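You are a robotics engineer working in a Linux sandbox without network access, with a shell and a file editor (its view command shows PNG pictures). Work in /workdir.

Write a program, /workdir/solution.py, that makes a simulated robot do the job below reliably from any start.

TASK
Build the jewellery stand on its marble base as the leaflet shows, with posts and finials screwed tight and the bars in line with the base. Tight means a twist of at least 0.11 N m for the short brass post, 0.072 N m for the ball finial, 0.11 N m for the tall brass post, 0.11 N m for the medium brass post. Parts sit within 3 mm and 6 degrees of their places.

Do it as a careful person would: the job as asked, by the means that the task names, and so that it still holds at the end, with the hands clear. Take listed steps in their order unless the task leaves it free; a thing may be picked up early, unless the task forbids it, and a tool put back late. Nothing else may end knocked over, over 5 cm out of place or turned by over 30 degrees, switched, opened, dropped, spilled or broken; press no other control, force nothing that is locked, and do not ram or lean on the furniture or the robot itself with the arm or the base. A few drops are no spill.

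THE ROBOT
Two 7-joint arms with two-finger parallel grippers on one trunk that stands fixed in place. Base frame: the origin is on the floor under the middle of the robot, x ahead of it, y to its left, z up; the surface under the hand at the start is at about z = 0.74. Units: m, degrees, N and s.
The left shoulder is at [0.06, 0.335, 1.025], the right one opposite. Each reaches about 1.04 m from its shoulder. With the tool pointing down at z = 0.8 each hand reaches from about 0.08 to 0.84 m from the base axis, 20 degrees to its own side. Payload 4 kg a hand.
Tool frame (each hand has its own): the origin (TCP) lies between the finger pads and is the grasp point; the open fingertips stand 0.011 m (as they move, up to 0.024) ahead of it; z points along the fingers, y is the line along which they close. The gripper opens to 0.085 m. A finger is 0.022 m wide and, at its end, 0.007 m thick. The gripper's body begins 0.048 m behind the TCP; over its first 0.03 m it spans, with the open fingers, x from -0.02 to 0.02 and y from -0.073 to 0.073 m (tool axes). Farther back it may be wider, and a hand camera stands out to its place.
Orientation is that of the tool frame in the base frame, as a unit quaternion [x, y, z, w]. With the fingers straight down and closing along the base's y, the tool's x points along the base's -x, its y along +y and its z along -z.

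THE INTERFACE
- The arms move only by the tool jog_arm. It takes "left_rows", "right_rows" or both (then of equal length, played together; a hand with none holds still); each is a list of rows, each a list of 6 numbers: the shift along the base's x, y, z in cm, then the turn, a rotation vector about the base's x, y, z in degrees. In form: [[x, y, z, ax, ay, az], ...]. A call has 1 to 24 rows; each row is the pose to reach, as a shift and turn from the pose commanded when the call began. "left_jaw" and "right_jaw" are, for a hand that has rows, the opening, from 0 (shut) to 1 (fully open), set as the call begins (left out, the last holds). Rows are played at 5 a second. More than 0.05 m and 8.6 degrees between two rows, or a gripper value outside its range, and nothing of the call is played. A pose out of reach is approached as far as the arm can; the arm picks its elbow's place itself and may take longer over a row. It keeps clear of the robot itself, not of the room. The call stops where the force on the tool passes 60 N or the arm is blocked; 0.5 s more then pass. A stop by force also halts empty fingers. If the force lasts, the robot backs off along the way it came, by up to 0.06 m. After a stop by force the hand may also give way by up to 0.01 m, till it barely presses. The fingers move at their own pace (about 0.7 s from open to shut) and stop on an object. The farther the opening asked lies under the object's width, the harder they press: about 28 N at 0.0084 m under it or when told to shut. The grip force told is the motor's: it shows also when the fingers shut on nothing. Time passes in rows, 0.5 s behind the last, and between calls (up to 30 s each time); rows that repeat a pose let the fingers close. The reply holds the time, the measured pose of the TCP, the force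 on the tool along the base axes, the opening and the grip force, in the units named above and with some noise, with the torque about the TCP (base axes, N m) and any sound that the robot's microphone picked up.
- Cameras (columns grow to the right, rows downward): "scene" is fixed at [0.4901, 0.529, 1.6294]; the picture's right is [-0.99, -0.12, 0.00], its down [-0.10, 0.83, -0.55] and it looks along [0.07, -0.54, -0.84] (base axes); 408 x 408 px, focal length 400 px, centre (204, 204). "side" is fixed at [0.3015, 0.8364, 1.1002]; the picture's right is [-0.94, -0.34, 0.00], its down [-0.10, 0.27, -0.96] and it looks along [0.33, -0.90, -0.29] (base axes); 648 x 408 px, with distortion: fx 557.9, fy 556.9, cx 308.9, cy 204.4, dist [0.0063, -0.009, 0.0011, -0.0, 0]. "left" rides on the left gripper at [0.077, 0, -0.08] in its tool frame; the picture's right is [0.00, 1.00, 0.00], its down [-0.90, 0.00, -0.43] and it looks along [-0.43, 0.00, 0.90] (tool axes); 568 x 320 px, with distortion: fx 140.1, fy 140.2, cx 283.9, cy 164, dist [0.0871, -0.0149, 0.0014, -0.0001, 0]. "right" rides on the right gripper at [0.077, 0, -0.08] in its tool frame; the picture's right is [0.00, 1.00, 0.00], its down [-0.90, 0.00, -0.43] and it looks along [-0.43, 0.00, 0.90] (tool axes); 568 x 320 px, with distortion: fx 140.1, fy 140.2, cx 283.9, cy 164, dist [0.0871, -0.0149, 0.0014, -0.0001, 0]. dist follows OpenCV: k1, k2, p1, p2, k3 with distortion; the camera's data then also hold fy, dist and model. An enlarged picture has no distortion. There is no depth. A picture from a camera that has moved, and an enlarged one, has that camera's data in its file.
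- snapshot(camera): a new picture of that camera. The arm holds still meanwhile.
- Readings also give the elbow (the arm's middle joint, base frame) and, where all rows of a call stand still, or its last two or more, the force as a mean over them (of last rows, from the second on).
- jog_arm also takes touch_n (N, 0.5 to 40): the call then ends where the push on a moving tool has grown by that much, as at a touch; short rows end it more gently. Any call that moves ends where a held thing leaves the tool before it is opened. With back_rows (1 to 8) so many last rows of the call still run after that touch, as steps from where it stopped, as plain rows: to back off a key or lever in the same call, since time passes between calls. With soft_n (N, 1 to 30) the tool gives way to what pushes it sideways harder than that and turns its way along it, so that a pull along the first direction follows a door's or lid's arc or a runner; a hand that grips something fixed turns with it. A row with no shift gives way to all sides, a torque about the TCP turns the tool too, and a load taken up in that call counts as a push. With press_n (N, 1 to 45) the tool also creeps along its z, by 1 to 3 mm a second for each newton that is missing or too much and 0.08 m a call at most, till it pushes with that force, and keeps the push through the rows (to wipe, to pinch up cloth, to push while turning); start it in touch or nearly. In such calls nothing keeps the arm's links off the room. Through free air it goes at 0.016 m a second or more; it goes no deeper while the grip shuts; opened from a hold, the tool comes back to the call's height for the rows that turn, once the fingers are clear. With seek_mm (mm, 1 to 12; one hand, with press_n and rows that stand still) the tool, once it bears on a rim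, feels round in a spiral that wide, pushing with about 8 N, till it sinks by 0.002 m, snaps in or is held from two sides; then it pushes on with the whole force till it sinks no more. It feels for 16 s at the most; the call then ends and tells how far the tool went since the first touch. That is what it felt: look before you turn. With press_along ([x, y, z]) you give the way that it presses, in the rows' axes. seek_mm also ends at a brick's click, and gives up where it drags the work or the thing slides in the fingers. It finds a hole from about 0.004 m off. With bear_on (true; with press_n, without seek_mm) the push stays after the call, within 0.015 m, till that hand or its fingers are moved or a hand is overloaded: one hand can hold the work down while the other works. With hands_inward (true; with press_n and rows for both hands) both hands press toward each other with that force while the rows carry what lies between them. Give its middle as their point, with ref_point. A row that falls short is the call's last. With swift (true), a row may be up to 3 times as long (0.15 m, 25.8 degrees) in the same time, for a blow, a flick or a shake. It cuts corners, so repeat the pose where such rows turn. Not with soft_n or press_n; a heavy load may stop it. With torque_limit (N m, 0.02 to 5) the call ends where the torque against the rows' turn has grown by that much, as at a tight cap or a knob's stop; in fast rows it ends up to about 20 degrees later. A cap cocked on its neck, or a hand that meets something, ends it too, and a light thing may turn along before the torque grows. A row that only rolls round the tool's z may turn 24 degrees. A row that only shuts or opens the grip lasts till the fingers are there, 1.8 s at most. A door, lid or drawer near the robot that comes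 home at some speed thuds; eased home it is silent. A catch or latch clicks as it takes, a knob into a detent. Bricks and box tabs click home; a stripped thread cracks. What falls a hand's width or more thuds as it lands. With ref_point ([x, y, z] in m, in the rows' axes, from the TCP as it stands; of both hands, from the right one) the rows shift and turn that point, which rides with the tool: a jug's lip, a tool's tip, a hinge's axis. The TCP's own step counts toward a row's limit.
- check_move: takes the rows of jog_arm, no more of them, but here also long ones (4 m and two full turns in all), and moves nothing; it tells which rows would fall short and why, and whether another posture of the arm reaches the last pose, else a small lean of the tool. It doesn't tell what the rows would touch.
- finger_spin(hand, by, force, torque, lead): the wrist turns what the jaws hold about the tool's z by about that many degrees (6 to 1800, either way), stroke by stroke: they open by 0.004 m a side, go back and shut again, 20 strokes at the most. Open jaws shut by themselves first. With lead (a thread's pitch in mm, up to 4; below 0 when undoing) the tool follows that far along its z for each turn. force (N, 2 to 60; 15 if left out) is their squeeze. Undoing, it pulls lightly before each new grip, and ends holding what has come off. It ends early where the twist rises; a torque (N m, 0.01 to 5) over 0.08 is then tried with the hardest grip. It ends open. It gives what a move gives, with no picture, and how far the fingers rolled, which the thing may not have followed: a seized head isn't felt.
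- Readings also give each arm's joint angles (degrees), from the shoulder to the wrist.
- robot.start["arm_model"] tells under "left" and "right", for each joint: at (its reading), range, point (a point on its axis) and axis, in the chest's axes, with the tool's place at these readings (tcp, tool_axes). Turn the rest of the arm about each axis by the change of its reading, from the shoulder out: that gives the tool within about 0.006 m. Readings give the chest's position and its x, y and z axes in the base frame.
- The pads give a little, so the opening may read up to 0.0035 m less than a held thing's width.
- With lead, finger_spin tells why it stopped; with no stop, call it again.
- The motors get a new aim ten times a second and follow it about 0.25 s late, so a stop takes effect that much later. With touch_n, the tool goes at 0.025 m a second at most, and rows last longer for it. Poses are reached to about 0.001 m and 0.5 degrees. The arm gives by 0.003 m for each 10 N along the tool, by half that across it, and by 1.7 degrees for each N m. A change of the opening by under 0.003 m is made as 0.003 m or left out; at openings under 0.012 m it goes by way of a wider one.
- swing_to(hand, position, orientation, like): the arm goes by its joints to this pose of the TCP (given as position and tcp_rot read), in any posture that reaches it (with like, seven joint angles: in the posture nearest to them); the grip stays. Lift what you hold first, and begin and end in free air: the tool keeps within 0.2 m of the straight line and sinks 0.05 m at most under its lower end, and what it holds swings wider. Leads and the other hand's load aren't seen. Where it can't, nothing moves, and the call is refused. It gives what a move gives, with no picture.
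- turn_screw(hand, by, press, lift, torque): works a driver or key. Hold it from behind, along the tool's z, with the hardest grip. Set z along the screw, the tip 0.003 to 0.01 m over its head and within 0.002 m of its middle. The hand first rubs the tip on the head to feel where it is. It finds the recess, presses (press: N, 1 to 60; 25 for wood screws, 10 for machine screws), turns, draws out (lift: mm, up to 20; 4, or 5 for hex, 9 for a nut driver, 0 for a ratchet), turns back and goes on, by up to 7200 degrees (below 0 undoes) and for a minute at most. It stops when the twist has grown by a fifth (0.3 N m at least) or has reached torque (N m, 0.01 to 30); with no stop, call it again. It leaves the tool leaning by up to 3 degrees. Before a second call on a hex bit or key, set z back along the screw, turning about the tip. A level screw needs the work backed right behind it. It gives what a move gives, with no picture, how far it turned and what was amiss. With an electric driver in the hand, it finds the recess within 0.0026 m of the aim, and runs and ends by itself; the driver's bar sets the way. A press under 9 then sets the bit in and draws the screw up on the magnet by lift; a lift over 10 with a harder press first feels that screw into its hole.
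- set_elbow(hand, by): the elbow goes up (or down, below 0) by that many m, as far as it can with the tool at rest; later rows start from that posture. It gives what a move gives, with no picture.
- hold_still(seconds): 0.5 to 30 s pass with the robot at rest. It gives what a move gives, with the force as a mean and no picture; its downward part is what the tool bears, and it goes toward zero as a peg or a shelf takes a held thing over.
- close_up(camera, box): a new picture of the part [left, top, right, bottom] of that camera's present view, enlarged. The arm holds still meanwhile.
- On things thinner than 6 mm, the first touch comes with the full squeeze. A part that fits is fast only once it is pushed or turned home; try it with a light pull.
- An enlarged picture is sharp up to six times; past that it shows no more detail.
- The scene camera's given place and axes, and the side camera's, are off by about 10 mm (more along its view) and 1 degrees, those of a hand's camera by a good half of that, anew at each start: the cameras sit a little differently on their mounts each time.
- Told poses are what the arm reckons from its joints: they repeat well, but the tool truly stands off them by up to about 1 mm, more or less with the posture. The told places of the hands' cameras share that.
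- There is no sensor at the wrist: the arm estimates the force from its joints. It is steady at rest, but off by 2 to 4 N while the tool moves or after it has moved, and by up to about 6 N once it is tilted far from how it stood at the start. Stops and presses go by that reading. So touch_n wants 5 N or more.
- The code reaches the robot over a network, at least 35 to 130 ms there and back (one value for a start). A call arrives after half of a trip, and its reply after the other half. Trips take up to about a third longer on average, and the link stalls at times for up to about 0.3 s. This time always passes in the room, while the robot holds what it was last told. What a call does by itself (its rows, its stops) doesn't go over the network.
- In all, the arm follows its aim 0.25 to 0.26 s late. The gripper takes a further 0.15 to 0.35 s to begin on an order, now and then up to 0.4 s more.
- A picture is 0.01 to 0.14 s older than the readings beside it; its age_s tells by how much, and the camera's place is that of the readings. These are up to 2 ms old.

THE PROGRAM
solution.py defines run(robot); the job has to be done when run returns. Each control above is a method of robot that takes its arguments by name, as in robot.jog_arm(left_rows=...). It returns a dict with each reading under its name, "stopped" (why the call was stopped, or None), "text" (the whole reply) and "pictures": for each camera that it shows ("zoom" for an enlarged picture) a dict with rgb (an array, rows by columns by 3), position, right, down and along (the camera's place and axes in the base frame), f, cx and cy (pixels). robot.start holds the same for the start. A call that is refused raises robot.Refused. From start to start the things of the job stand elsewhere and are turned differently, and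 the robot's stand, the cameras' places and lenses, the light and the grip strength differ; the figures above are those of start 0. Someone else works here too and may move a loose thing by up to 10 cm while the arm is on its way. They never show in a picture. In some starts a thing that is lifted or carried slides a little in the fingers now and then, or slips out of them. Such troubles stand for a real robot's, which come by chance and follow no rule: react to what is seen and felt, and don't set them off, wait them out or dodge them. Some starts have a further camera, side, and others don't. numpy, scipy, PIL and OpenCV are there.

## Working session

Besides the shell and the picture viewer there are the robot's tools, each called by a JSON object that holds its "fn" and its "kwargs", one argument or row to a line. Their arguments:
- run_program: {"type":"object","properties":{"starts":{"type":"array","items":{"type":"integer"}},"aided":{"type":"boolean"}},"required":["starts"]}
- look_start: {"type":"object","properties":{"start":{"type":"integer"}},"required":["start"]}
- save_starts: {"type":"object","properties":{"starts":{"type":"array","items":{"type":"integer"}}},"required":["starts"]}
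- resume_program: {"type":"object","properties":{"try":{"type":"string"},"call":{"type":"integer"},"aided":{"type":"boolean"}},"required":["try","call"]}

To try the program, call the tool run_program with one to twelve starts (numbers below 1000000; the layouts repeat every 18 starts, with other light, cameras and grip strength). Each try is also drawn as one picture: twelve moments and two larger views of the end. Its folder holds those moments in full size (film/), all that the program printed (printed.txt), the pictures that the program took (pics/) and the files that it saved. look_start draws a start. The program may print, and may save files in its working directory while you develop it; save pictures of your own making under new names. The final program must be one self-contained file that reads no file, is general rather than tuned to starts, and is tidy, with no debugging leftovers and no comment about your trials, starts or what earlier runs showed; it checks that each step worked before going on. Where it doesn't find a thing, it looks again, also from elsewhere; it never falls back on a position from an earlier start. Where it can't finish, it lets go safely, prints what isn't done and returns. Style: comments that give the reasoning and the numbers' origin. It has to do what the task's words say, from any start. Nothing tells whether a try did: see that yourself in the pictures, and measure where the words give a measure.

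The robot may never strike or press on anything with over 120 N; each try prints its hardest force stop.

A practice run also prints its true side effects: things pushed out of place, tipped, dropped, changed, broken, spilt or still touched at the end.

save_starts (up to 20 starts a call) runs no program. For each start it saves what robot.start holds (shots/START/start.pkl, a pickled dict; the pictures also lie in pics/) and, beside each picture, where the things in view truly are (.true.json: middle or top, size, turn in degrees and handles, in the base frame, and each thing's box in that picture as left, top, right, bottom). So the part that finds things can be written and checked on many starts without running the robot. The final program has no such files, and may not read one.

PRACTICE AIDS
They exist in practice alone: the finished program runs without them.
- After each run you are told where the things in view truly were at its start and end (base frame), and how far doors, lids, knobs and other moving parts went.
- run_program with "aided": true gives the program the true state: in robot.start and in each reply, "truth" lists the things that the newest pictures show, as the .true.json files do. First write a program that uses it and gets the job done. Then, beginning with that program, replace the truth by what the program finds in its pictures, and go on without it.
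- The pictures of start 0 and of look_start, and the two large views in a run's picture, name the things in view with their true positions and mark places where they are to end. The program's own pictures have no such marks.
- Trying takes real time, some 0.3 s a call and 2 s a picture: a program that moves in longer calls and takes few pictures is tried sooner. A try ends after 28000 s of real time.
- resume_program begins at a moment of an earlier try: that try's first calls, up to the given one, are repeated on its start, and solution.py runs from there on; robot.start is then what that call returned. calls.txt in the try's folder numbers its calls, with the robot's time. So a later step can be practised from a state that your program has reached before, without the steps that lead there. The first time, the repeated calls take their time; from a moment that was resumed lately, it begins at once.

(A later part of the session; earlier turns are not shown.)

```bash
cd /workdir; cat src/p3_motion.py
```

```text
# ---------------------------------------------------------------------------------------------
# Moving. A pose is [x, y, z, yaw, tilt, lean]. At yaw 0 a hand's camera is on the robot's side of
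# the fingers; tilt turns about the line along which they close and raises the camera's side.
# Yaw is not wrapped, since the wrist has less than one turn.
# ---------------------------------------------------------------------------------------------

TOUCH = 6  # N; the force reading is off by up to 4 N in motion
ELBOW_UP = [-22, 22, 0, 80, 0, 78, 22]  # an arm's joints at its parking place, by the arm model
ROOMY, TIGHT = 15 * MM, 2 * MM  # the clearance that is wanted, and the least that will do


def frames(poses):
    return (turned("ZYX", poses[..., 3:].reshape(-1, 3)) @ DOWN).reshape(*poses.shape[:-1], 3, 3)


def raised(poses, heights):
    return poses + np.multiply.outer(heights, np.r_[UP, 0, 0, 0])


def between(start, end, step, turn_step=7.7):
    """Evenly spaced poses after the start, up to the end; a row may turn 8.6 degrees."""
    change = end - start
    count = int(np.ceil(max(length(change[:3]) / step, np.abs(change[3:]).sum() / turn_step, 1)))
    return start + change * np.arange(1, count + 1)[:, None] / count


def holding(point, yaws, tilt, held):
    """The poses with these yaws that bring a point of the tool's frame to a point in the room."""
    poses = np.stack(np.broadcast_arrays(*point, yaws, tilt, 0), -1)
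    poses[..., :3] -= frames(poses) @ held
    return poses


def swung(poses, turn, about):
    """The poses, turned by rotation vectors about a point of the tool's frame."""
    axes = frames(poses)
    after = Rotation.from_rotvec(turn).as_matrix() @ axes
    angles = Rotation.from_matrix(after @ DOWN).as_euler("ZYX", degrees=True)
    return poses + np.concatenate([(axes - after) @ about, wrapped(angles - poses[..., 3:])], -1)


def fingertip(width):
    """How far the fingertips stand ahead of the TCP: 11 mm when open, more as their 57 mm links swing in."""
    return np.sqrt(0.05715 ** 2 - (width / 2 - 0.0054) ** 2) - 0.03247


def hand_boxes(width):
    """The corners of boxes round the hand, in the tool's frame: the tips first, and last the four behind its camera's view."""
    half, tip = width / 2 / MM, fingertip(width) / MM
    finger = [(11, half, half + 7, tip - 16, tip), (14, half, half + 16, tip - 38, tip - 16),
              (14, half + 8, half + 24, tip - 38, tip - 28), (14, half + 8, half + 30, tip - 46, tip - 38),
              (20, half + 1, half + 14, -48, tip - 38), (14, half + 8, half + 34, -48, tip - 46),
              (10, half + 20, max(half + 34, 58), -48, max(tip - 56, -47))]
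    return np.array([*(block((-x, x), (side * inner, side * outer), z) for x, inner, outer, *z in finger for side in (-1, 1)),
                     block((-20, 20), (-73, 73), (-90, -48)), block((-43, 43), (-43, 43), (-360, -90)),
                     block((-60, -37), (-18, 18), (-130, -93)), block((40, 108), (-20, 20), (-130, -75)),
                     block((0, 90), (-47, 47), (-175, -148))])


def box_gap(points, boxes):
    """How far points lie from the nearest of the boxes, each given by points that span it."""
    low, high, points = boxes.min(1), boxes.max(1), points[..., None, :]
    return length(np.maximum(np.maximum(low - points, points - high), 0)).min(-1)


class Room:
    """What a hand has to keep clear of: a level floor, and as much of the things as rises above it."""

    def __init__(self, things, floor=TRAY_FLOOR):
        points = np.vstack([np.empty((0, 3)), *(thing.cloud for thing in things)])
        self.floor, self.points = floor, points[points[:, 2] > floor + MM]
        self.slabs = [thing for thing in things if thing.shape in (MARBLE, LEAFLET) and thing.top > floor + MM]

    def clearance(self, poses, width, load=None):
        """For each pose, the least gap round the hand and its load, up to ROOMY. Tips may come down to the floor."""
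        boxes = hand_boxes(width)
        corners = np.vstack([*boxes, *([load.cloud] if load else [])])
        gaps = []
        for pose in poses:
            axes = frames(pose)
            local = (self.points - pose[:3]) @ axes
            local = local[((local > corners.min(0) - ROOMY) & (local < corners.max(0) + ROOMY)).all(1)]
            outer = corners @ axes.T + pose[:3]
            apart = [box_gap(local, boxes), outer[16:, 2] - self.floor, *(slab.gap(outer) for slab in self.slabs)]
            if load:
                apart.append(box_gap((local - load.foot) @ load.turn, load.shape.cloud[None]))
            gaps.append(np.concatenate(apart).min(initial=ROOMY))
        return np.array(gaps)


class Hand:
    """An arm with its gripper and camera. load is what it holds, as a thing in the tool's frame."""

    def __init__(self, robot, side):
        self.robot, self.side, self.sign = robot, side, 1 if side == "left" else -1
        self.shoulder = np.array([0.06, 0.335 * self.sign, 1.025])
        self.parking = np.array([0.46, 0.5 * self.sign, 1.02, 180, 0, 0])
        self.camera, self.lens, self.load = Camera(), robot.start["pictures"][side], None
        self.read(robot.start)
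        self.mount_place = (self.lens["position"] - self.pose[:3]) @ self.axes
        self.mount_axes = self.axes.T @ np.array([self.lens[way] for way in ("right", "down", "along")]).T

    def read(self, reply):
        """Takes in the readings of a reply; returns why its call was stopped, if it was."""
        place = np.array(reply[self.side + "_position"])
        self.axes = Rotation.from_quat(reply[self.side + "_tcp_rot"]).as_matrix()
        self.width = reply[self.side + "_grip_width"]
        yaw, tilt, lean = Rotation.from_matrix(self.axes @ DOWN).as_euler("ZYX", degrees=True)
        self.joints = reply[self.side + "_joint angles"]
        by_wrist = azimuth(place - self.shoulder) + 180 - self.sign * self.joints[6]
        self.pose = np.r_[place, by_wrist + wrapped(yaw - by_wrist), tilt, lean]
        self.aim = place, self.axes  # the commanded pose, from which rows count
        return reply["stopped"]

    def carried(self):
        """The load as a thing in the room."""
        return self.load.at(self.pose[:3] + self.axes @ self.load.foot, self.axes @ self.load.turn)

    def as_load(self, thing):
        """A thing of the room in the tool's frame."""
        return thing.at((thing.foot - self.pose[:3]) @ self.axes, self.axes.T @ thing.turn)

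    def grips(self, shape):
        """Whether the fingers stand at this shape's width; the pads give by up to 3.5 mm."""
        return -4 * MM < self.width - shape.width < 2.5 * MM

    def reach(self, poses):
        """By how much poses lie within the arm's reach, in m, counting a degree as a mm.

        The wrist is 0.31 m behind the TCP; upper arm and forearm are 0.421 and 0.314 m and stretch to 0.722.
        The wrist bends by 117 and twists by 175 degrees, of which an elbow swung outward takes up to 25.
        It stays 0.25 m before the shoulders, so that the arm keeps off the trunk.
        """
        across, along = frames(poses)[..., 1], frames(poses)[..., 2]
        arm = poses[..., :3] - 0.3095 * along - self.shoulder
        stretch, heading = length(arm), np.radians(azimuth(arm))
        slope = np.arcsin(arm[..., 2] / stretch) - np.arccos(np.clip((stretch ** 2 - 0.0783) / (0.6286 * stretch), -1, 1))
        forearm = np.stack([np.cos(slope) * np.cos(heading), np.cos(slope) * np.sin(heading), np.sin(slope)], -1)
        hinge = np.cross(forearm, along)
        bend = np.degrees(np.arccos((forearm * along).sum(-1)))
        twist = np.degrees(np.arctan2((np.cross(hinge, across) * along).sum(-1), -(hinge * across).sum(-1)))
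        rough = poses[..., 3] - azimuth(poses[..., :3] - self.shoulder) - 180
        angles = [112 - bend, bend - 25, 150 - np.abs(rough + wrapped(twist - rough))]  # a straight wrist would flip
        return np.min([0.718 - stretch, arm[..., 0] - 0.25, np.min(angles, 0) * MM], 0)

    def eased(self, poses):
        """Poses beyond the arm's stretch are leaned outward about the pads, by up to 12 degrees, to come within it."""
        arm = poses[..., :3] - 0.3095 * frames(poses)[..., 2] - self.shoulder
        angle = np.clip((length(arm) - 0.716) / 0.28, 0, 0.21)
        return swung(poses, unit(np.cross(arm, UP)) * angle[..., None], 0.018 * UP)

    def rows(self, poses):
        turns_to = Rotation.from_matrix(frames(poses) @ self.aim[1].T).as_rotvec(degrees=True)
        return np.c_[(poses[:, :3] - self.aim[0]) * 100, turns_to].tolist()

    def jog(self, rows, **options):
        place = self.aim[0] + np.array(rows[-1][:3]) / 100
        axes = Rotation.from_rotvec(rows[-1][3:], degrees=True).as_matrix() @ self.aim[1]
        stopped = self.read(self.robot.jog_arm(**{self.side + "_rows": rows}, **options))
        # The arm misses each pose by up to 1 mm and 0.5 degrees, which must not be carried into the next move.
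        shift, turn = place - self.pose[:3], Rotation.from_matrix(axes @ self.axes.T).as_rotvec()
        if not stopped and length(shift) < 1.5 * MM and length(turn) < np.radians(1):
            self.aim = self.pose[:3] + 0.7 * shift, Rotation.from_rotvec(0.7 * turn).as_matrix() @ self.axes
        if self.load and self.width < self.load.shape.width - 6 * MM:
            name, self.load = self.load.name, None
            raise Trouble(f"the {name} slipped out of the fingers")
        return stopped

    def move(self, pose, step=0.04, **options):
        """Goes straight toward a pose; returns why it was stopped, if it was."""
        for _ in range(0, len(between(self.pose, self.eased(pose), step)), 21):  # so that a call turns by under 180 degrees
            stopped = self.jog(self.rows(between(self.pose, self.eased(pose), step)[:21]), **options)
            if stopped:
                return stopped
        return None

    def is_at(self, pose, within):
        """Whether the hand is this near to a pose, counting a degree as 2 mm."""
        off = self.pose - self.eased(pose)
        return max(length(off[:3]), np.abs(off[3:]).max() * 2 * MM) < within

    @property
    def parked(self):
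        return self.is_at(self.parking, 0.01)

    def go(self, pose, step=0.04, **options):
        """Goes straight to a pose. A stop gets further tries, since the force reading can mimic a touch."""
        for _ in range(3):
            stopped = self.move(pose, step, **options)
            if self.is_at(pose, 1.5 * MM if stopped else 3 * MM):
                return
        raise Trouble(f"the {self.side} hand fell short: {stopped or 'out of reach'}")

    def open_to(self, width):
        self.jog([[0] * 6], **{self.side + "_jaw": float(min(width / 0.085, 1))})

    def roll(self, degrees, sink=0):
        """Turns the tool about its own axis, to a greater yaw, by the 24 degrees a row that a pure roll may."""
        self.jog(np.linspace(0, np.r_[-100 * sink * UP, -degrees * self.axes[:, 2]], int(abs(degrees) // 24) + 2)[1:].tolist())

    def routes(self, goal):
        """Ways to a pose, shortest first: straight, or up, back to a lane, across, and down again."""
        def way(end):
            return [end, np.r_[end[:2], level, end[3:]], np.r_[min(end[0], lane), end[1], level, end[3:]]]

        found = [[self.pose, goal]]
        for rise, lane in product((0, 0.02, 0.045, 0.075, 0.11, 0.15, 0.2), (np.inf, 0.6, 0.52, 0.44)):
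            level = max(self.pose[2], goal[2]) + rise
            found.append(way(self.pose) + way(goal)[::-1])
        return [self.eased(route) for route in
                sorted(map(np.array, found), key=lambda route: length(np.diff(route[:, :3], axis=0)).sum())]

    def travel(self, goal, room):
        """Goes through free air to a pose, by the shortest way that has room, or else the roomiest."""
        ends = np.array([self.pose, self.eased(goal)])
        at_ends, best = room.clearance(ends, self.width, self.load), (-np.inf, None)
        for route in self.routes(goal):
            poses = np.vstack([between(start, end, ROOMY) for start, end in zip(route, route[1:])])
            if self.reach(poses).min() < min(self.reach(ends).min(), 0) - 3 * MM:
                continue
            gaps = room.clearance(poses, self.width, self.load)
            # Where an end is cramped, the way has to open out from there.
            wanted = (at_ends + 0.15 * length(poses[:, None, :3] - ends[:, :3])).min(1).clip(max=ROOMY) - MM
            if gaps.min() > min(TIGHT, at_ends.min() - MM) and (gaps - wanted).min() > best[0]:
                best = (gaps - wanted).min(), route
            if best[0] >= 0:
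                break
        if best[1] is None:
            raise Trouble(f"there is no clear way for the {self.side} hand")
        for pose in best[1][1:]:
            if not self.is_at(pose, 1.5 * MM):
                self.go(pose)

    def right_shoulder(self, room):
        """With its upper arm leaning backward (joint 2 below zero), an arm cannot reach across; this swings it round."""
        if self.joints[1] < 0:
            self.travel(self.parking, room)
            self.read(self.robot.swing_to(hand=self.side, position=self.parking[:3].tolist(), like=ELBOW_UP,
                                          orientation=Rotation.from_matrix(frames(self.parking)).as_quat().tolist()))

    def in_camera(self, local):
        """The tangents, rightward and downward, at which the camera sees points of the tool's frame."""
        seen = (local - self.mount_place) @ self.mount_axes
        return seen[..., :2] / np.maximum(seen[..., 2:], MM)

    def view(self, points, zoom=6, past_load=True):
        """A view that holds these points, enlarged by this much at the most."""
        slopes = self.in_camera((np.atleast_2d(points) - self.pose[:3]) @ self.axes).clip(-1.3, 1.3)
        radii = length(slopes)[:, None] ** 2
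        bulge = 1 + self.lens["dist"][0] * radii + self.lens["dist"][1] * radii ** 2
        pixels = slopes * bulge * self.lens["f"] + [self.lens["cx"], self.lens["cy"]]
        size = np.array(self.lens["rgb"].shape[1::-1])
        half = size / 2 * np.clip((np.ptp(pixels, axis=0) / size).max() + 0.05, 1 / zoom, 0.9)
        middle = np.clip((pixels.min(0) + pixels.max(0)) / 2, half, size - half)
        reply = self.robot.close_up(camera=self.side, box=np.r_[middle - half, middle + half].round(2).tolist())
        blinds = [*(hand_boxes(self.width)[:-4] @ self.axes.T + self.pose[:3])]
        return View(self.camera, reply["pictures"]["zoom"], blinds + (self.carried().hulls() if past_load and self.load else []))

    def lookouts(self, thing, near, room, variety):
        """Two poses near this one from which the camera sees a thing past the fingers, from well apart."""
        steps = np.array(list(product((0, 25, 50, 75), (0, -35, 35, -60, 60), (0, 25, 50)))) * MM
        poses = self.eased(np.vstack([near + np.c_[steps @ turned("z", near[3] + turn).T, 0 * steps + [turn, 0, 0]]
                                      for turn in (0, -30, 30, -75, 75)]))
        sights = thing.middle - poses[:, :3] - frames(poses) @ self.mount_place
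        local = np.einsum("pi,pij->pj", sights, frames(poses))
        along = np.linspace(0.3, 1, 20)[:, None]
        rays = self.mount_place + along[..., None] * local
        beside = box_gap(rays, hand_boxes(self.width)[:-4])
        if self.load:
            beside = np.minimum(beside, self.load.gap(rays))
        usable = (beside / along).min(0) > min(thing.shape.high[0] + 3 * MM, 12 * MM)
        usable &= (np.abs(self.in_camera(rays[-1])[:, 1]) < 0.8) & (self.reach(poses) > 0)
        usable[usable] = room.clearance(poses[usable], self.width, self.load) > 6 * MM
        if usable.sum() < 2:
            raise Trouble(f"the {self.side} hand has no clear view of the {thing.name}")
        sights, poses = unit(sights[usable]), poses[usable]
        # Thirty degrees between the views fix the depth well, and 15 from the vertical part a post from
        # its collar; each such degree is worth 15 mm of way.
        slant = np.degrees(np.arccos(-sights[:, 2])).clip(max=15) + variety * CHANCE.uniform(0, 15, len(poses))
        worth = (np.degrees(np.arccos((sights @ sights.T).clip(max=1))).clip(max=30) + slant + slant[:, None]) * 15 * MM
        for start, end, weight in ((near, poses[:, None], 1), (poses[:, None], poses, 1), (poses, near, 2)):
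            worth = worth - weight * length((end - start) * [1, 1, 1, 2 * MM, 0, 0])
        return poses[list(np.unravel_index(worth.argmax(), worth.shape))]
```

```bash
cd /workdir; head -n 380 src/p4_job.py
```

```text
# ---------------------------------------------------------------------------------------------
# Gripping
# ---------------------------------------------------------------------------------------------

PLAY = 10 * MM  # the fingers open by this much more than a part's width
FIRST_TURN = 45  # degrees by which a thread is started before the part is let go


def upright_tilt(axis):
    """The hand's tilt that stands a held part's axis, given in the tool's frame, upright."""
    return np.degrees(np.arctan2(axis[0], -axis[2]))


def hovering(pose, thing, width):
    """The pose, raised till the fingertips are well above the thing."""
    return raised(pose, max(thing.top + 0.017 - (hand_boxes(width)[0] @ frames(pose)[2]).min() - pose[2], 0.02))


class Grip:
    """A way to hold a part: the hand's tilt, and its shift along a bar or along a part that lies.

    For a part that lies, also: the hand's yaw against the part's axis (flip), its roll round that
    axis, and whether the part is then to be stood up or only laid elsewhere.
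    """

    def __init__(self, part, tilt=0, shift=0, flip=0, roll=0, stand=True):
        def drop(tilt):
            """How far the pad's lowest corner, 11 mm from its middle line, is below the point of contact."""
            return self.bite * np.cos(np.radians(tilt)) + 11 * MM * abs(np.sin(np.radians(tilt)))

        self.part, self.tilt, self.shift, self.flip, self.roll, shape = part, tilt, shift, flip, roll, part.shape
        self.bite, self.last_tilt, self.slack = shape.bite, tilt, 0
        if not part.upright:
            lowest = drop(tilt) + (shape.width / 2 + 12 * MM) * abs(np.sin(np.radians(roll)))
            self.bite -= max(lowest + 1.5 * MM - shape.width / 2, 0) / np.cos(np.radians(tilt))
            needed = upright_tilt(part.turn[:, 2] @ turned("ZY", [self.yaws(part)[0], tilt]) @ DOWN)
            # A squat part rights itself from a few degrees, which spares the hand as much of its tilt.
            spared = np.sign(needed) * np.clip(abs(needed) - 40, 0, 9 * (shape.height < 2.5 * shape.width))
            self.slack = spared if stand else needed - tilt
            self.last_tilt = needed - self.slack
        self.height = max(shape.waist if part.upright else shape.balance + shift, shape.tips + drop(self.last_tilt))
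        self.contact = UP * (fingertip(shape.width) - self.bite) + shift * part.upright * turned("y", -tilt)[:, 0]
        if shape in POSTS.values():  # it touches along a line, which runs deeper into a slanting pad
            self.bite += 5.5 * MM * abs(np.tan(np.radians(tilt)))

    def yaws(self, thing):
        """The yaws with which the part can be held when it is like this thing: a bar across its width, a round thing any way."""
        if not thing.upright:
            return azimuth(thing.turn[:, 2]) + self.flip + np.array([-360, 0, 360])
        return wrapped(thing.yaw, 180) + np.arange(-90, 451, 180) if thing.shape is BAR else np.arange(-90, 451, 15)

    def picking(self, yaws):
        point = self.part.placed(UP * self.height)
        return swung(holding(point, yaws, self.tilt, self.contact), self.part.turn[:, 2] * np.radians(self.roll), self.contact)

    def placing(self, seat, yaws):
        return holding(seat.placed(UP * self.height), yaws, self.last_tilt, self.contact)

    def is_sound(self):
        """Whether the pads reach well past the part's middle line, and the part stays off the palm and the camera."""
        pose, shape = self.picking(self.yaws(self.part))[0], self.part.shape
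        palm = box_gap((self.part.cloud - pose[:3]) @ frames(pose), hand_boxes(shape.width)[-5:]).min()
        return self.bite > 2 * MM and palm > 5 * MM and abs(self.last_tilt) < 85

    def cost(self):
        """What the grip is charged in clearance: 0.2 mm for a degree or a mm of shift, and more for a shallow bite."""
        slant = abs(self.tilt) + abs(self.roll) if self.tilt == self.last_tilt else max(abs(self.last_tilt) - 55, 0)
        return 0.2 * (slant * MM + abs(self.shift)) + 3 * max(5 * MM - self.bite, 0)


def grips_for(part, seat):
    """The grips to consider, best first."""
    along = [0]
    if part.shape in (BAR, *POSTS.values()) and (part.shape is BAR) == part.upright:
        along = np.array([0, -10, 10, -20, 20]) * MM * (1 if part.shape is BAR else part.shape.balance / 0.035)
    if part.upright:
        grips = [Grip(part, *way) for way in product(range(-30, 31, 6), along)]
    elif seat.upright:
        grips = [Grip(part, *way) for way in product(range(-42, 63, 4), along[::2], (0, 180))]
    else:
        grips = [Grip(part, *way, stand=False) for way in product(range(-24, 25, 12), along, (0, 180), range(-12, 13, 6))]
    return sorted(filter(Grip.is_sound, grips), key=Grip.cost)


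def room_for(hand, poses, room, width, exact=0.026):
    """For each pose, the clearance on the way down to it; below zero where the arm cannot keep its attitude over the last stretch."""
    gaps = np.full(len(poses), -1.0)
    within = np.minimum(hand.reach(poses), hand.reach(raised(poses, exact))) > 4 * MM
    if within.any():
        gaps[within] = np.min([room.clearance(hand.eased(raised(poses[within], lift)), width) for lift in (0, 0.02, 0.045)], 0)
    return gaps


# ---------------------------------------------------------------------------------------------
# The job
# ---------------------------------------------------------------------------------------------

ATTEMPTS = 6  # at each step


class Job:
    def __init__(self, robot):
        self.robot, self.hands = robot, [Hand(robot, side) for side in ("left", "right")]
        self.collars, self.bars, self.finials = (
            [Thing(name, shape, colour) for _ in STUDS]
            for name, shape, colour in (("collar", COLLAR, "brass"), ("bar", BAR, "walnut"), ("finial", FINIAL, "brass")))
        self.posts = [Thing(f"{size} post", shape, "brass") for size, shape in POSTS.items()]
        self.cones = [Thing(f"{colour} cone", CONE, colour) for colour in ("pink", "teal", "cream")]  # as the leaflet shows
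        self.pot, self.lid = Thing("pot", POT, "pink"), Thing("lid", LID, "pink")
        self.parts = [*self.collars, *self.posts, *self.bars, *self.finials, *self.cones, self.pot, self.lid]
        self.studs, self.pegs = ([Thing(name, shape, "brass") for _ in STUDS] for name, shape in (("stud", STUD), ("peg", PEG)))
        self.ring, self.marble = Thing("ring", RING, "brass"), Thing("marble", MARBLE, "white")
        self.fixtures, self.tray_pins, self.mounted, self.tight, self.calibrated = [], [], [], set(), False
        self.variety = 0  # once a step has failed twice, chance has a say in the choice of views and grips
        self.held = self.origin = None  # the part in a hand, and the pose in which that hand took it
        self.sighted = None  # how that part last seemed to sit in the hand
        self.due = None  # the part that is being mounted, and its seat

    def things(self, *but):
        """What is known to stand in the room."""
        known = [self.marble, *self.fixtures, *self.tray_pins, *self.studs, *self.pegs, self.ring, *self.parts]
        return [thing for thing in known if thing.foot is not None and thing not in (self.held, *but)]

    def travel(self, hand, goal):
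        """Takes a hand to a pose, once the other one has made way."""
        room = Room(self.things())
        for other in self.hands:
            if other is not hand and not other.parked:
                other.travel(other.parking, room)
        hand.travel(goal, room)

    # --- Looking

    def overview(self, again):
        """Views of the table from above the tallest post, in two rows; looking again, from other places too."""
        rows = [(0.63, 12, 0.72), (0.5, 20, 0.62)] + [(0.42, 0, 0.46)] * again  # the hand's x and tilt, and the x looked at
        views = []
        for hand in self.hands:
            sides = np.array([0.45, 0.27, 0.09]) + 0.05 * again * np.array([2, 1, -1])
            for index, (x, tilt, aim) in enumerate(rows):
                for y in hand.sign * sides[::-1 if index % 2 else 1]:
                    self.travel(hand, np.array([x, y, 1.0, 180, tilt, 0]))
                    views.append(hand.view([aim, y, TABLE], 1.8))
        return views

    def calibrate(self, hand, overview):
        """Finds how the hand's camera sits, from the overview and from close views of the marble with the wrist at all of its turns."""
        aim = self.marble.foot + 0.05 * unit((hand.shoulder - self.marble.foot) * [1, 1, 0])
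        views = []
        for twist, height, tilt in zip(range(45, 316, 45), (20, 18, 24, 20, 24, 18, 22), (-15, 0, 0, 20, 0, 0, 0)):
            sight = np.array([-0.3, 0, 1]) * height / 100  # a line of sight that passes the fingers
            self.travel(hand, holding(aim, azimuth(aim - hand.shoulder) + twist, tilt, hand.mount_place + sight))
            views.append(hand.view(aim, 3))
        if not calibrate(hand.camera, views + [view for view in overview if view.camera is hand.camera], self.marble):
            raise Trouble(f"the {hand.side} camera's views of the marble do not agree")
        return views

    def move_marble(self, found):
        """Takes the marble's new place, and moves what it bears along with it."""
        turn = found.turn @ self.marble.turn.T
        for part in self.mounted:
            part.foot, part.turn = found.foot + turn @ (part.foot - self.marble.foot), turn @ part.turn
        self.marble.foot, self.marble.turn = found.foot, found.turn
        for pin, place in zip([*self.studs, *self.pegs, self.ring], [*STUDS, *PEGS, RING_PLACE]):
            pin.foot = found.placed(place)

    def settle_marble(self, views, least):
        """Checks the marble's place by the brass on it, and takes over a change of at least this much."""
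        built = [*self.studs, *self.pegs, self.ring, *self.mounted]
        pieces = [(hull - self.marble.foot) @ self.marble.turn
                  for thing in built if thing.colour == "brass" for hull in thing.hulls()]
        brass = Thing("brass", Shape(*pieces), "brass", self.marble.foot, self.marble.turn)
        confirmed, shown = fit(brass, views, shifts([4 * MM, 0, 0], [0, 4 * MM, 0]) + turns(0.03 * UP),
                               [thing for thing in built if thing.colour != "brass"], (9, 6, 4, 2, 1))
        if share(confirmed, shown) < CONFIRMED:
            return False
        if length(brass.placed(STUDS) - self.marble.placed(STUDS)).max() > least:
            self.move_marble(brass)
        return True

    def place_marble(self, views):
        """Finds the marble, unless it is where it was: by its outline to 8 mm, and then by its brass."""
        if self.calibrated and self.settle_marble(views, 2.5 * MM):
            return
        found = find_marble(views)
        if not found:
            raise Trouble("the marble base is not to be seen")
        self.move_marble(found)
        if not self.calibrated:
            close = [view for hand in self.hands[::-1] for view in self.calibrate(hand, views)]
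            self.move_marble(find_marble(views) or found)
            views, self.calibrated = close, True
        if not self.settle_marble(views, 0):
            raise Trouble("the marble's pins are not to be seen")

    def place_parts(self, views, again):
        """Finds the loose parts. Of like parts, each is taken to be the one nearest to where it last was."""
        lost = [part for part in self.parts if part not in self.mounted]
        built = [*self.studs, *self.pegs, self.ring, *self.mounted]
        due, seat = self.due or (None, None)
        # What shows at the seat of the part that is due is judged last, as a part standing on that seat.
        seats = [seat] if seat and not again else []
        found = find_parts(views, lost, built + seats, [self.marble, *self.fixtures])
        # The kit lies in order: brass from left to right, and the bars from near to far.
        found.sort(key=lambda thing: thing.foot[0] if thing.shape is BAR else -thing.foot[1])
        pairs = [(part, thing) for part, thing in product(lost, found) if part.is_like(thing)]
        pairs.sort(key=lambda pair: 1 if pair[0].foot is None else length(pair[0].foot - pair[1].foot))
        for part, thing in pairs:
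            if part in lost and thing in found:
                part.foot, part.turn = thing.foot, thing.turn
                lost.remove(part)
                found.remove(thing)
        if due in lost and share(*fit(seat.copy(), views, shifts(*2 * MM * np.eye(3)), built)) > CONFIRMED:
            due.foot, due.turn = seat.foot, seat.turn
            lost.remove(due)
        # A part that was seen before and is not due yet may be hidden for now; it is looked at when its turn comes.
        if any(not again or part is due or part.foot is None for part in lost):
            raise Trouble("not to be seen: " + ", ".join(part.name for part in lost))
        self.tray_pins = self.tray_pins or [Thing("pin", TRAY_PIN, "dark", part.foot) for part in self.posts + self.finials]

    def survey(self):
        """Finds everything anew; what is missed is looked for again from other places."""
        views = []
        for again in (False, True):
            views += self.overview(again)
            try:
                self.place_marble(views)
                self.fixtures = find_fixtures(views, self.marble)
                return self.place_parts(views, again)
            except Trouble:
                if again:
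                    raise

    def close_views(self, hand, thing, near, points):
        """Two views of a thing's points from near a pose, where the arm has the error that it will work with."""
        views = []
        for pose in hand.lookouts(thing, near, Room(self.things()), self.variety):
            self.travel(hand, pose)
            views.append(hand.view(points))
        return views

    def look_at(self, hand, thing, near, *but, loose=False):
        """Refines a thing's place from close by."""
        views = self.close_views(hand, thing, near, thing.cloud)
        seen, confirmed, shown = refine(thing, views, self.things(thing, self.marble, *self.tray_pins, *but), loose)
        if share(confirmed, shown) < CONFIRMED or (confirmed < CONFIRMED / 2 * shown).any():
            raise Trouble(f"the {thing.name} is not where it was expected")
        # Heights are seen to 2 mm only, so the known one is kept unless it is clearly wrong.
        rise = seen.bottom - thing.bottom
        thing.foot, thing.turn = seen.foot - UP * rise * (abs(rise) < 3 * MM), seen.turn

    def look_at_load(self, hand):
        """The load as it seems to sit in the tool's frame, if it shows clearly.

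        Flat pads let it slide and pivot only in their plane.
        """
        seen, (x, y, z) = hand.carried(), hand.axes.T
        view = hand.view(seen.cloud, past_load=False)
        ways = shifts(2 * MM * x, 0.5 * MM * y, 2 * MM * z) + turns(0.05 * y)
        confirmed, shown = fit(seen, [view], ways, self.things(self.marble, *self.tray_pins))
        return hand.as_load(seen) if confirmed[0] > 0.88 * max(shown[0], 80) else None

    def follow_load(self, hand):
        """Takes over a slide in the fingers. One view tells a change to 2 mm, and a place less well."""
        before, now = self.sighted, self.look_at_load(hand)
        if before and now and length(slid := (now.foot - before.foot) * [1, 0, 1]) > 2.5 * MM:
            hand.load, self.sighted = hand.load.at(hand.load.foot + slid, now.turn @ before.turn.T @ hand.load.turn), now

    # --- Handling

    def plan(self, part, seat):
        """The hand, the grip, and the yaws at the part and at its seat that leave the most room."""
        rooms = [Room(self.things(part), floor) for floor in np.minimum([part.bottom, seat.bottom], MARBLE_TOP)]
        width, best = part.shape.width + PLAY, (-np.inf,)
        for grip, hand in product(grips_for(part, seat), self.hands):
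            cost = grip.cost() + self.variety * CHANCE.uniform(0, 4 * MM)
            cost += 2 * MM * (hand.sign * (part.foot - self.marble.foot)[1] < 0)  # the hand from the other side
            if best[0] >= ROOMY - cost - MM:
                continue
            here, there = grip.yaws(part), grip.yaws(seat)
            picking = room_for(hand, grip.picking(here), rooms[0], width)
            placing = room_for(hand, grip.placing(seat, there), rooms[1], width) if picking.max() > TIGHT else 0 * there
            if part.shape.thread and seat.bottom > MARBLE_TOP:  # it has to be turned there, too
                placing = np.min([np.roll(placing, shift) for shift in range(FIRST_TURN // 15 + 1)], 0)
            gaps = np.minimum(picking[:, None], placing)
            turning = np.abs(here[:, None] - there) + np.abs(here[:, None] - hand.pose[3]) / 2
            turning = turning + self.variety * CHANCE.uniform(0, 400, turning.shape)
            worth = np.where(gaps > TIGHT, gaps + 0.1 * (picking[:, None] + placing - 2 * ROOMY) - cost - turning * 0.005 * MM, -np.inf)
            pick, place = np.unravel_index(worth.argmax(), worth.shape)
            best = max(best, (worth.max(), hand, grip, here[pick], there[place]), key=lambda plan: plan[0])
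        return best[1:]

    def pick_up(self, hand, grip, yaw):
        part = grip.part
        pose = grip.picking(min(grip.yaws(part), key=lambda each: abs(each - yaw)))
        self.travel(hand, hovering(pose, part, hand.width))
        hand.go(raised(pose, 4 * MM), touch_n=TOUCH)
        hand.go(pose)
        hand.open_to(0)
        if not hand.grips(part.shape):
            raise Trouble(f"the fingers did not meet the {part.name}")
        self.held, self.origin, hand.load = part, pose, hand.as_load(part)
        # The fingers have drawn the part to their middle.
        hand.load.foot = hand.load.foot - [0, hand.load.placed(UP * grip.height)[1], 0]
        self.sighted = self.look_at_load(hand)
        hand.go(raised(pose, 0.03), 0.015)

    def lower(self, hand, seat, yaw, slack=0):
        """The pose that has the load at a seat."""
        return holding(seat.foot, yaw, upright_tilt(hand.load.turn[:, 2]) - slack, hand.load.foot)

    def let_go(self, hand, place):
        """Leaves the load at a place, and lifts the fingers clear of it."""
        part, self.held, hand.load = self.held, None, None
        part.foot, part.turn = place.foot, place.turn
        hand.open_to(part.shape.width + PLAY)
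        hand.go(hovering(hand.pose, part, hand.width), 0.02)

    def set_down(self, hand, pose, place):
        """Lowers the load onto a level place, which this pose brings it to."""
        self.travel(hand, raised(pose, 0.03))
        for _ in range(2):
            if hand.pose[2] > pose[2] + 2 * MM:
                hand.move(raised(pose, -3 * MM), touch_n=TOUCH)
        self.let_go(hand, place)

    def free_spots(self, part, turn):
        """The part, turned so, on a few places of the table before the marble, where both hands reach; the freest first."""
        points = grid(self.marble.foot * [1, 1, 0] + [-0.14, 0, TABLE], (0.02, 0.16), 0.02).reshape(-1, 3)
        spots = [part.resting(turn, point) for point in points]
        low = np.array([spot.cloud[::5] * [1, 1, 0] for spot in spots]) + UP * (TABLE + 5 * MM)
        free = np.min([thing.gap(low).min(1) for thing in self.things(part)], 0).clip(max=0.07)
        order = np.argsort(0.1 * length(points - part.foot) - free)
        return [spots[index] for index in order if free[index] > 0.025][::6]

    def put_away(self, hand):
        """Sets the load on a free spot, as it stood or lay when it was taken; for want of one, where it was."""
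        part, room = self.held, Room(self.things(), TABLE)
        for spot in self.free_spots(part, part.turn):
            pose = self.origin + np.r_[spot.foot - part.foot, 0, 0, 0]
            if room_for(hand, pose[None], room, part.shape.width + PLAY)[0] > TIGHT:
                return self.set_down(hand, pose, spot)
        return self.set_down(hand, self.origin, part)

    def way_up(self, part):
        """A free spot on which the part can be stood, if there is one."""
        return next((spot for spot in self.free_spots(part, self.marble.turn)[:3] if self.plan(part, spot)), None)

    def stopover(self, part):
        """A free spot from where a part can be gripped anew: standing if possible, else lying so that it can be stood up."""
        # A post falls over if it is stood up 7 degrees out of true, so it is first laid where nothing can prop it.
        propped = min(thing.gap(part.cloud).min() for thing in self.things(part)) < 6 * MM or part.bottom > TABLE + 2 * MM
        if (part.upright or not (propped and part in self.posts)) and (spot := self.way_up(part)):
            return spot
        for heading in () if part.upright else (90, -90, 135, -135, 45, -45, 0, 180):
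            for spot in self.free_spots(part, turned("ZY", [heading, part.shape.lying[0]]))[:2]:
                if self.plan(part, spot) and self.way_up(spot):
                    return spot
        raise Trouble(f"no hand can take the {part.name} from where it is")

    def fetch(self, part, seat=None):
        """Takes a part up for a seat, by way of free spots if need be, and returns the hand and its yaw for the seat.

        Without a seat, the part is only stood up.
        """
        for _ in range(10):
            if part.upright and not seat:
                return None
            goal, before = seat if part.upright and self.plan(part, seat) else self.stopover(part), part.cloud
            hand, grip, yaw, last_yaw = self.plan(part, goal)
            hand.open_to(part.shape.width + PLAY)
            self.look_at(hand, part, hovering(grip.picking(yaw), part, hand.width), loose=True)
            if length(part.cloud - before).max() < 6 * MM:  # else the plan has to be made anew
                self.pick_up(hand, grip, yaw)
                if goal is seat:
                    return hand, last_yaw
                self.set_down(hand, self.lower(hand, goal, last_yaw, grip.slack), goal)
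        raise Trouble(f"the {part.name} does not come to stand")

    def thread_holds(self, hand, yaw):
```

```bash
cd /workdir; tail -n +381 src/p4_job.py
```

```text
        """Starts the load's thread and tries it with a light pull; the marble would lift at 14 N."""
        hand.jog(hand.rows(self.lower(hand, hand.carried(), yaw - np.linspace(0, FIRST_TURN, 7)[1:])))
        level = hand.pose[2]
        hand.move(raised(hand.pose, 3.5 * MM), touch_n=TOUCH)
        return hand.pose[2] - level < 1.7 * MM

    def seat(self, part, onto, rise):
        """The part as it comes to rest on another thing, which is this far below it once any thread is turned home."""
        return part.at(onto.foot + UP * (rise + part.shape.thread * MM), self.marble.turn)

    def insert(self, hand, onto, rise, yaw):
        """Lowers the load onto a pin or into a ring, by sight and then by feel. Returns whether it belongs there."""
        def short():
            return hand.carried().foot[2] - seat.foot[2]

        part, seat = self.held, self.seat(self.held, onto, rise)
        there = [thing for thing in self.things(self.marble) if length((thing.foot - seat.foot)[:2]) < 0.01]
        entry = max(thing.top for thing in there) - seat.foot[2]
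        for attempt in range(4):
            self.look_at(hand, onto, raised(self.lower(hand, seat, yaw), entry + 0.015), *self.posts)
            seat = self.seat(part, onto, rise)
            self.travel(hand, raised(self.lower(hand, seat, yaw), entry + 0.015))
            self.follow_load(hand)
            pose = self.lower(hand, seat, yaw)
            hand.go(raised(pose, entry + 5 * MM), touch_n=TOUCH)
            for _ in range(2):  # the force reading can mimic a touch
                if not hand.move(raised(pose, -5 * MM), touch_n=TOUCH) or short() < 1.5 * MM:
                    break
            # A part that is halfway down its pin is on it; a thread is known by its hold alone.
            if attempt and short() > (-2.5 * MM if part.shape.thread else entry / 2):
                hand.jog([[0] * 6] * 3, press_n=10, seek_mm=5, press_along=[0, 0, -1])
            too_deep = short() < -2.5 * MM
            if self.thread_holds(hand, yaw) if part.shape.thread else short() < entry / 2:
                return True
            hand.go(raised(hand.pose, entry + 0.015 - short()), 0.02)
            if too_deep and part.shape is FINIAL:
                return False
        raise Trouble(f"the {part.name} does not go onto the {onto.name}")

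    def sits(self, part, seat):
        """Whether the part, as last seen, is at its seat. Its pin leaves it 1.5 mm of play; the rest is for the eye."""
        return part.upright and length(part.foot - seat.foot) < 4 * MM

    def mount(self, part, onto, rise=0):
        """Brings a part to its seat. Returns False, with the part put away, if its thread does not take there."""
        if part in self.mounted:
            return True
        self.due = part, self.seat(part, onto, rise)
        if self.sits(*self.due):
            hand = self.hands[int(part.foot[1] < 0)]
            near = hovering(holding(part.foot, 180, 0, 0 * UP), part, hand.width)
        else:
            hand, yaw = self.fetch(*self.due)
            if not self.insert(hand, onto, rise, yaw):
                self.put_away(hand)
                return False
            self.let_go(hand, self.seat(part, onto, rise))
            near = hand.pose
        self.look_at(hand, part, near)
        if not self.sits(part, self.seat(part, onto, rise)):
            raise Trouble(f"the {part.name} does not sit on the {onto.name}")
        self.mounted.append(part)
        self.due = None
        return True

    # --- Screwing

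    def stroke_for(self, part, level):
        """The hand that can turn a part down to a level by the longest strokes, and the yaws between which it can."""
        room, yaws, found = Room(self.things(part), MARBLE_TOP), np.arange(-90, 451, 5), []
        poses = raised(Grip(part).picking(yaws), level - part.foot[2])
        # A ball can be turned with the hand leaning by 3 degrees, which adds 15 mm of reach; a post cannot.
        gain = 15 * MM * (part.shape is FINIAL)
        for hand in self.hands:
            free = hand.reach(raised(poses, part.shape.thread * MM)) > 3 * MM - gain
            free &= hand.reach(hand.eased(poses)) > 0
            for lift in (0, 0.02, 0.045):
                free[free] = room.clearance(hand.eased(raised(poses, lift))[free], part.shape.width + PLAY) > 6 * MM
            for arc in ndimage.find_objects(ndimage.label(free)[0]):
                first, last = yaws[arc][[-1, 0]]
                found.append((first - last + 30 * (not hand.parked), hand, first, last))
        if not found or max(found, key=lambda arc: arc[0])[0] < 90:
            raise Trouble(f"no hand has room to turn the {part.name}")
        return max(found, key=lambda arc: arc[0])[1:]

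    def straddle(self, hand, part, yaw):
        """Sets the open fingers round a mounted part, on its axis."""
        width, grip = part.shape.width + PLAY, Grip(part)
        hand.open_to(width)
        self.look_at(hand, part, hovering(grip.picking(yaw), part, width))
        pose = grip.picking(yaw)
        self.travel(hand, hovering(pose, part, width))
        hand.go(raised(pose, 4 * MM), touch_n=TOUCH)
        hand.go(pose)
        return pose

    def is_tight(self, hand, torques, **options):
        """Twists what the fingers straddle; true once it resists with one of these torques."""
        start = hand.pose.copy()
        for torque in torques:
            stopped = hand.read(self.robot.finger_spin(hand=hand.side, by=40, lead=1.0, torque=torque, **options))
            hand.go(start)
            if stopped and "torque asked" in stopped:
                return True
        return False

    def screw(self, part, level, torques, **options):
        """Turns a part down its thread in strokes, as far as it is still above a level, and proves it tight."""
        hand, first, last = self.stroke_for(part, level)
        pose = self.straddle(hand, part, first)
        degrees = round(360 * (part.foot[2] - level) / MM)
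        for _ in range(6):
            strokes = int(np.ceil(degrees / (first - last)))
            for _ in range(strokes):
                hand.open_to(0)
                if not hand.grips(part.shape):
                    raise Trouble(f"the fingers did not meet the {part.name}")
                sink = np.clip(part.foot[2] - level, 0, degrees / strokes / 360 * MM)
                hand.roll(-degrees / strokes, sink)
                pose, part.foot = raised(pose, -sink), part.foot - UP * sink
                hand.open_to(part.shape.width + PLAY)
                hand.roll(max(first - hand.pose[3] - 8, 1))  # the rest of the way back also centres the hand again
                hand.go(pose)
            if self.is_tight(hand, torques, **options):
                self.tight.add(part)
                return hand.go(hovering(pose, part, hand.width), 0.02)
            degrees = 120  # the pads have slipped
        raise Trouble(f"the {part.name} does not come tight")

    def look_at_bar(self, bar, finial):
        """Finds by how many degrees a mounted bar is out of line with the marble."""
        hand, yaw, _ = self.stroke_for(finial, finial.foot[2])
        near, fits = hovering(Grip(finial).picking(yaw), finial, hand.width), []
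        views = self.close_views(hand, bar, near, bar.placed(lathe((55, 0), (55, 20))))
        for yaw in range(-80, 90, 16):
            seen = bar.at(bar.foot, turned("z", self.marble.yaw + yaw))
            counts = fit(seen, views, shifts(*MM * np.eye(3)) + turns(0.2 * UP), self.things(bar, self.marble))
            fits.append((share(*counts), seen.turn))
        best, turn = max(fits, key=lambda each: each[0])
        if best < CONFIRMED:
            raise Trouble("the bar is not to be seen on its post")
        bar.turn = turn
        return wrapped(bar.yaw - self.marble.yaw, 180)

    def square(self, bar):
        """Pinches a bar beside its finial, so that the pads turn it in line with the marble."""
        width, room, aim, found = 0.07, Room(self.things(bar), MARBLE_TOP), bar.at(bar.foot, self.marble.turn), []
        for hand, side, tilt in product(self.hands, (-1, 1), (0, -8, 8, -16, 16)):
            grip = Grip(aim, tilt, side * 26 * MM)
            poses = grip.picking(grip.yaws(aim))
            found += [(gap - 3 * MM * hand.parked - 0.2 * MM * abs(tilt), hand, pose)
                      for gap, pose in zip(room_for(hand, poses, room, width), poses) if gap > TIGHT]
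        if not found:
            raise Trouble("no hand has room to turn the bar")
        _, hand, pose = max(found, key=lambda way: way[0])
        hand.open_to(width)
        self.travel(hand, raised(pose, 0.06))
        hand.go(pose, touch_n=TOUCH)
        hand.open_to(BAR.width - 2 * MM)
        hand.open_to(BAR.width + PLAY)
        bar.turn = aim.turn
        hand.go(raised(pose, 0.06), 0.02)

    # --- The leaflet's steps

    def fit_post(self, post, collar):
        self.mount(post, collar, COLLAR.height)
        # 0.11 N m is asked for; on the smooth shaft the pads slip at about 0.15.
        self.screw(post, collar.top, (0.135, 0.118))

    def fit_bar(self, bar, post):
        self.mount(bar, post, post.shape.height - SPIGOT)

    def fit_finial(self, index):
        post = self.posts[index]
        end = Thing("post's end", SPIGOT_END, "brass", post.foot + UP * (post.shape.height - SPIGOT_END.height))
        # A finial whose thread does not take on this post is put back, and the next loose one is tried.
        loose = [place for place, finial in enumerate(self.finials) if finial not in self.mounted]
        for _ in self.finials:
            if self.mount(self.finials[index], end):
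                return self.secure(index)
            for place, other in zip(loose, loose[1:]):
                self.finials[place], self.finials[other] = self.finials[other], self.finials[place]
        raise Trouble(f"no finial's thread takes on the {post.name}")

    def secure(self, index):
        """Tightening a finial drags its bar round, and turning the bar back loosens the finial: both till both hold."""
        post, bar, finial = self.posts[index], self.bars[index], self.finials[index]
        for _ in range(6):
            if finial not in self.tight:
                # 0.072 N m is asked for; on the ball the pads slip at about 0.2.
                self.screw(finial, post.top - SPIGOT_END.height, (0.15, 0.15, 0.1), force=60)
            if abs(self.look_at_bar(bar, finial)) < 3:  # half of what the task allows
                return
            self.tight.discard(finial)
            self.square(bar)
        raise Trouble(f"the bar on the {post.name} does not stay in line")

    def stand_up(self):
        """Parts that lie are stood up first, while no post is in the way of a slanting hand."""
        for part in self.parts:
            self.fetch(part)

    def steps(self):
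        sides = ("left", "middle", "right")
        # A lower post goes first, so that the hand's camera can sweep over it.
        rising = np.argsort([post.shape.height for post in self.posts])
        yield "finding the parts and standing them up", self.stand_up
        for side, collar, stud in zip(sides, self.collars, self.studs):
            yield f"the {side} collar", partial(self.mount, collar, stud)
        for index in rising:
            yield f"the {self.posts[index].name}, tight", partial(self.fit_post, self.posts[index], self.collars[index])
        for side, bar, post in zip(sides, self.bars, self.posts):
            yield f"the {side} bar", partial(self.fit_bar, bar, post)
        for index in rising:
            yield f"the {sides[index]} finial, tight and with its bar in line", partial(self.fit_finial, index)
        for cone, peg in zip(self.cones, self.pegs):
            yield f"the {cone.name}", partial(self.mount, cone, peg)
        yield "the pot", partial(self.mount, self.pot, self.ring)
        yield "the lid", partial(self.mount, self.lid, self.pot, POT.height - LID_PLUG)
        for index in (2, 1, 0):
            yield f"the last check of the {sides[index]} bar", partial(self.secure, index)
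        yield "taking the hands away", self.park

    def park(self):
        for hand in self.hands:
            self.travel(hand, hand.parking)

    def free_hands(self):
        """After a trouble: puts a load away, opens the fingers and lifts them."""
        for hand in self.hands:
            if hand.load:
                level = hand.pose[2]
                hand.move(raised(hand.pose, 0.025), touch_n=10)
                if hand.pose[2] > level + 5 * MM:
                    self.put_away(hand)
                else:  # a thread has taken it
                    self.let_go(hand, hand.carried())
            elif not hand.parked:
                if hand.width < 0.08:
                    hand.open_to(hand.width + PLAY)
                hand.move(raised(hand.pose, 0.04), 0.02)
        self.held = None

    def do(self, step):
        """Does a step; after a trouble it frees the hands, finds everything anew and tries again."""
        for attempt in range(ATTEMPTS):
            self.variety = int(attempt > 1)
            try:
                if attempt:
                    self.free_hands()
                if attempt or not self.calibrated:
                    self.survey()
                step()
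                return True
            except (Trouble, self.robot.Refused) as trouble:
                print(f"Trouble: {trouble}.")
        return False


def run(robot):
    job = Job(robot)
    steps = list(job.steps())
    while steps and job.do(steps[0][1]):
        steps.pop(0)
    if not steps:
        print("The stand is built.")
        return
    print("Not done: " + "; ".join(name for name, _ in steps) + ".")
    for leave in (job.free_hands, job.park):
        with suppress(Trouble, robot.Refused):
            leave()
```

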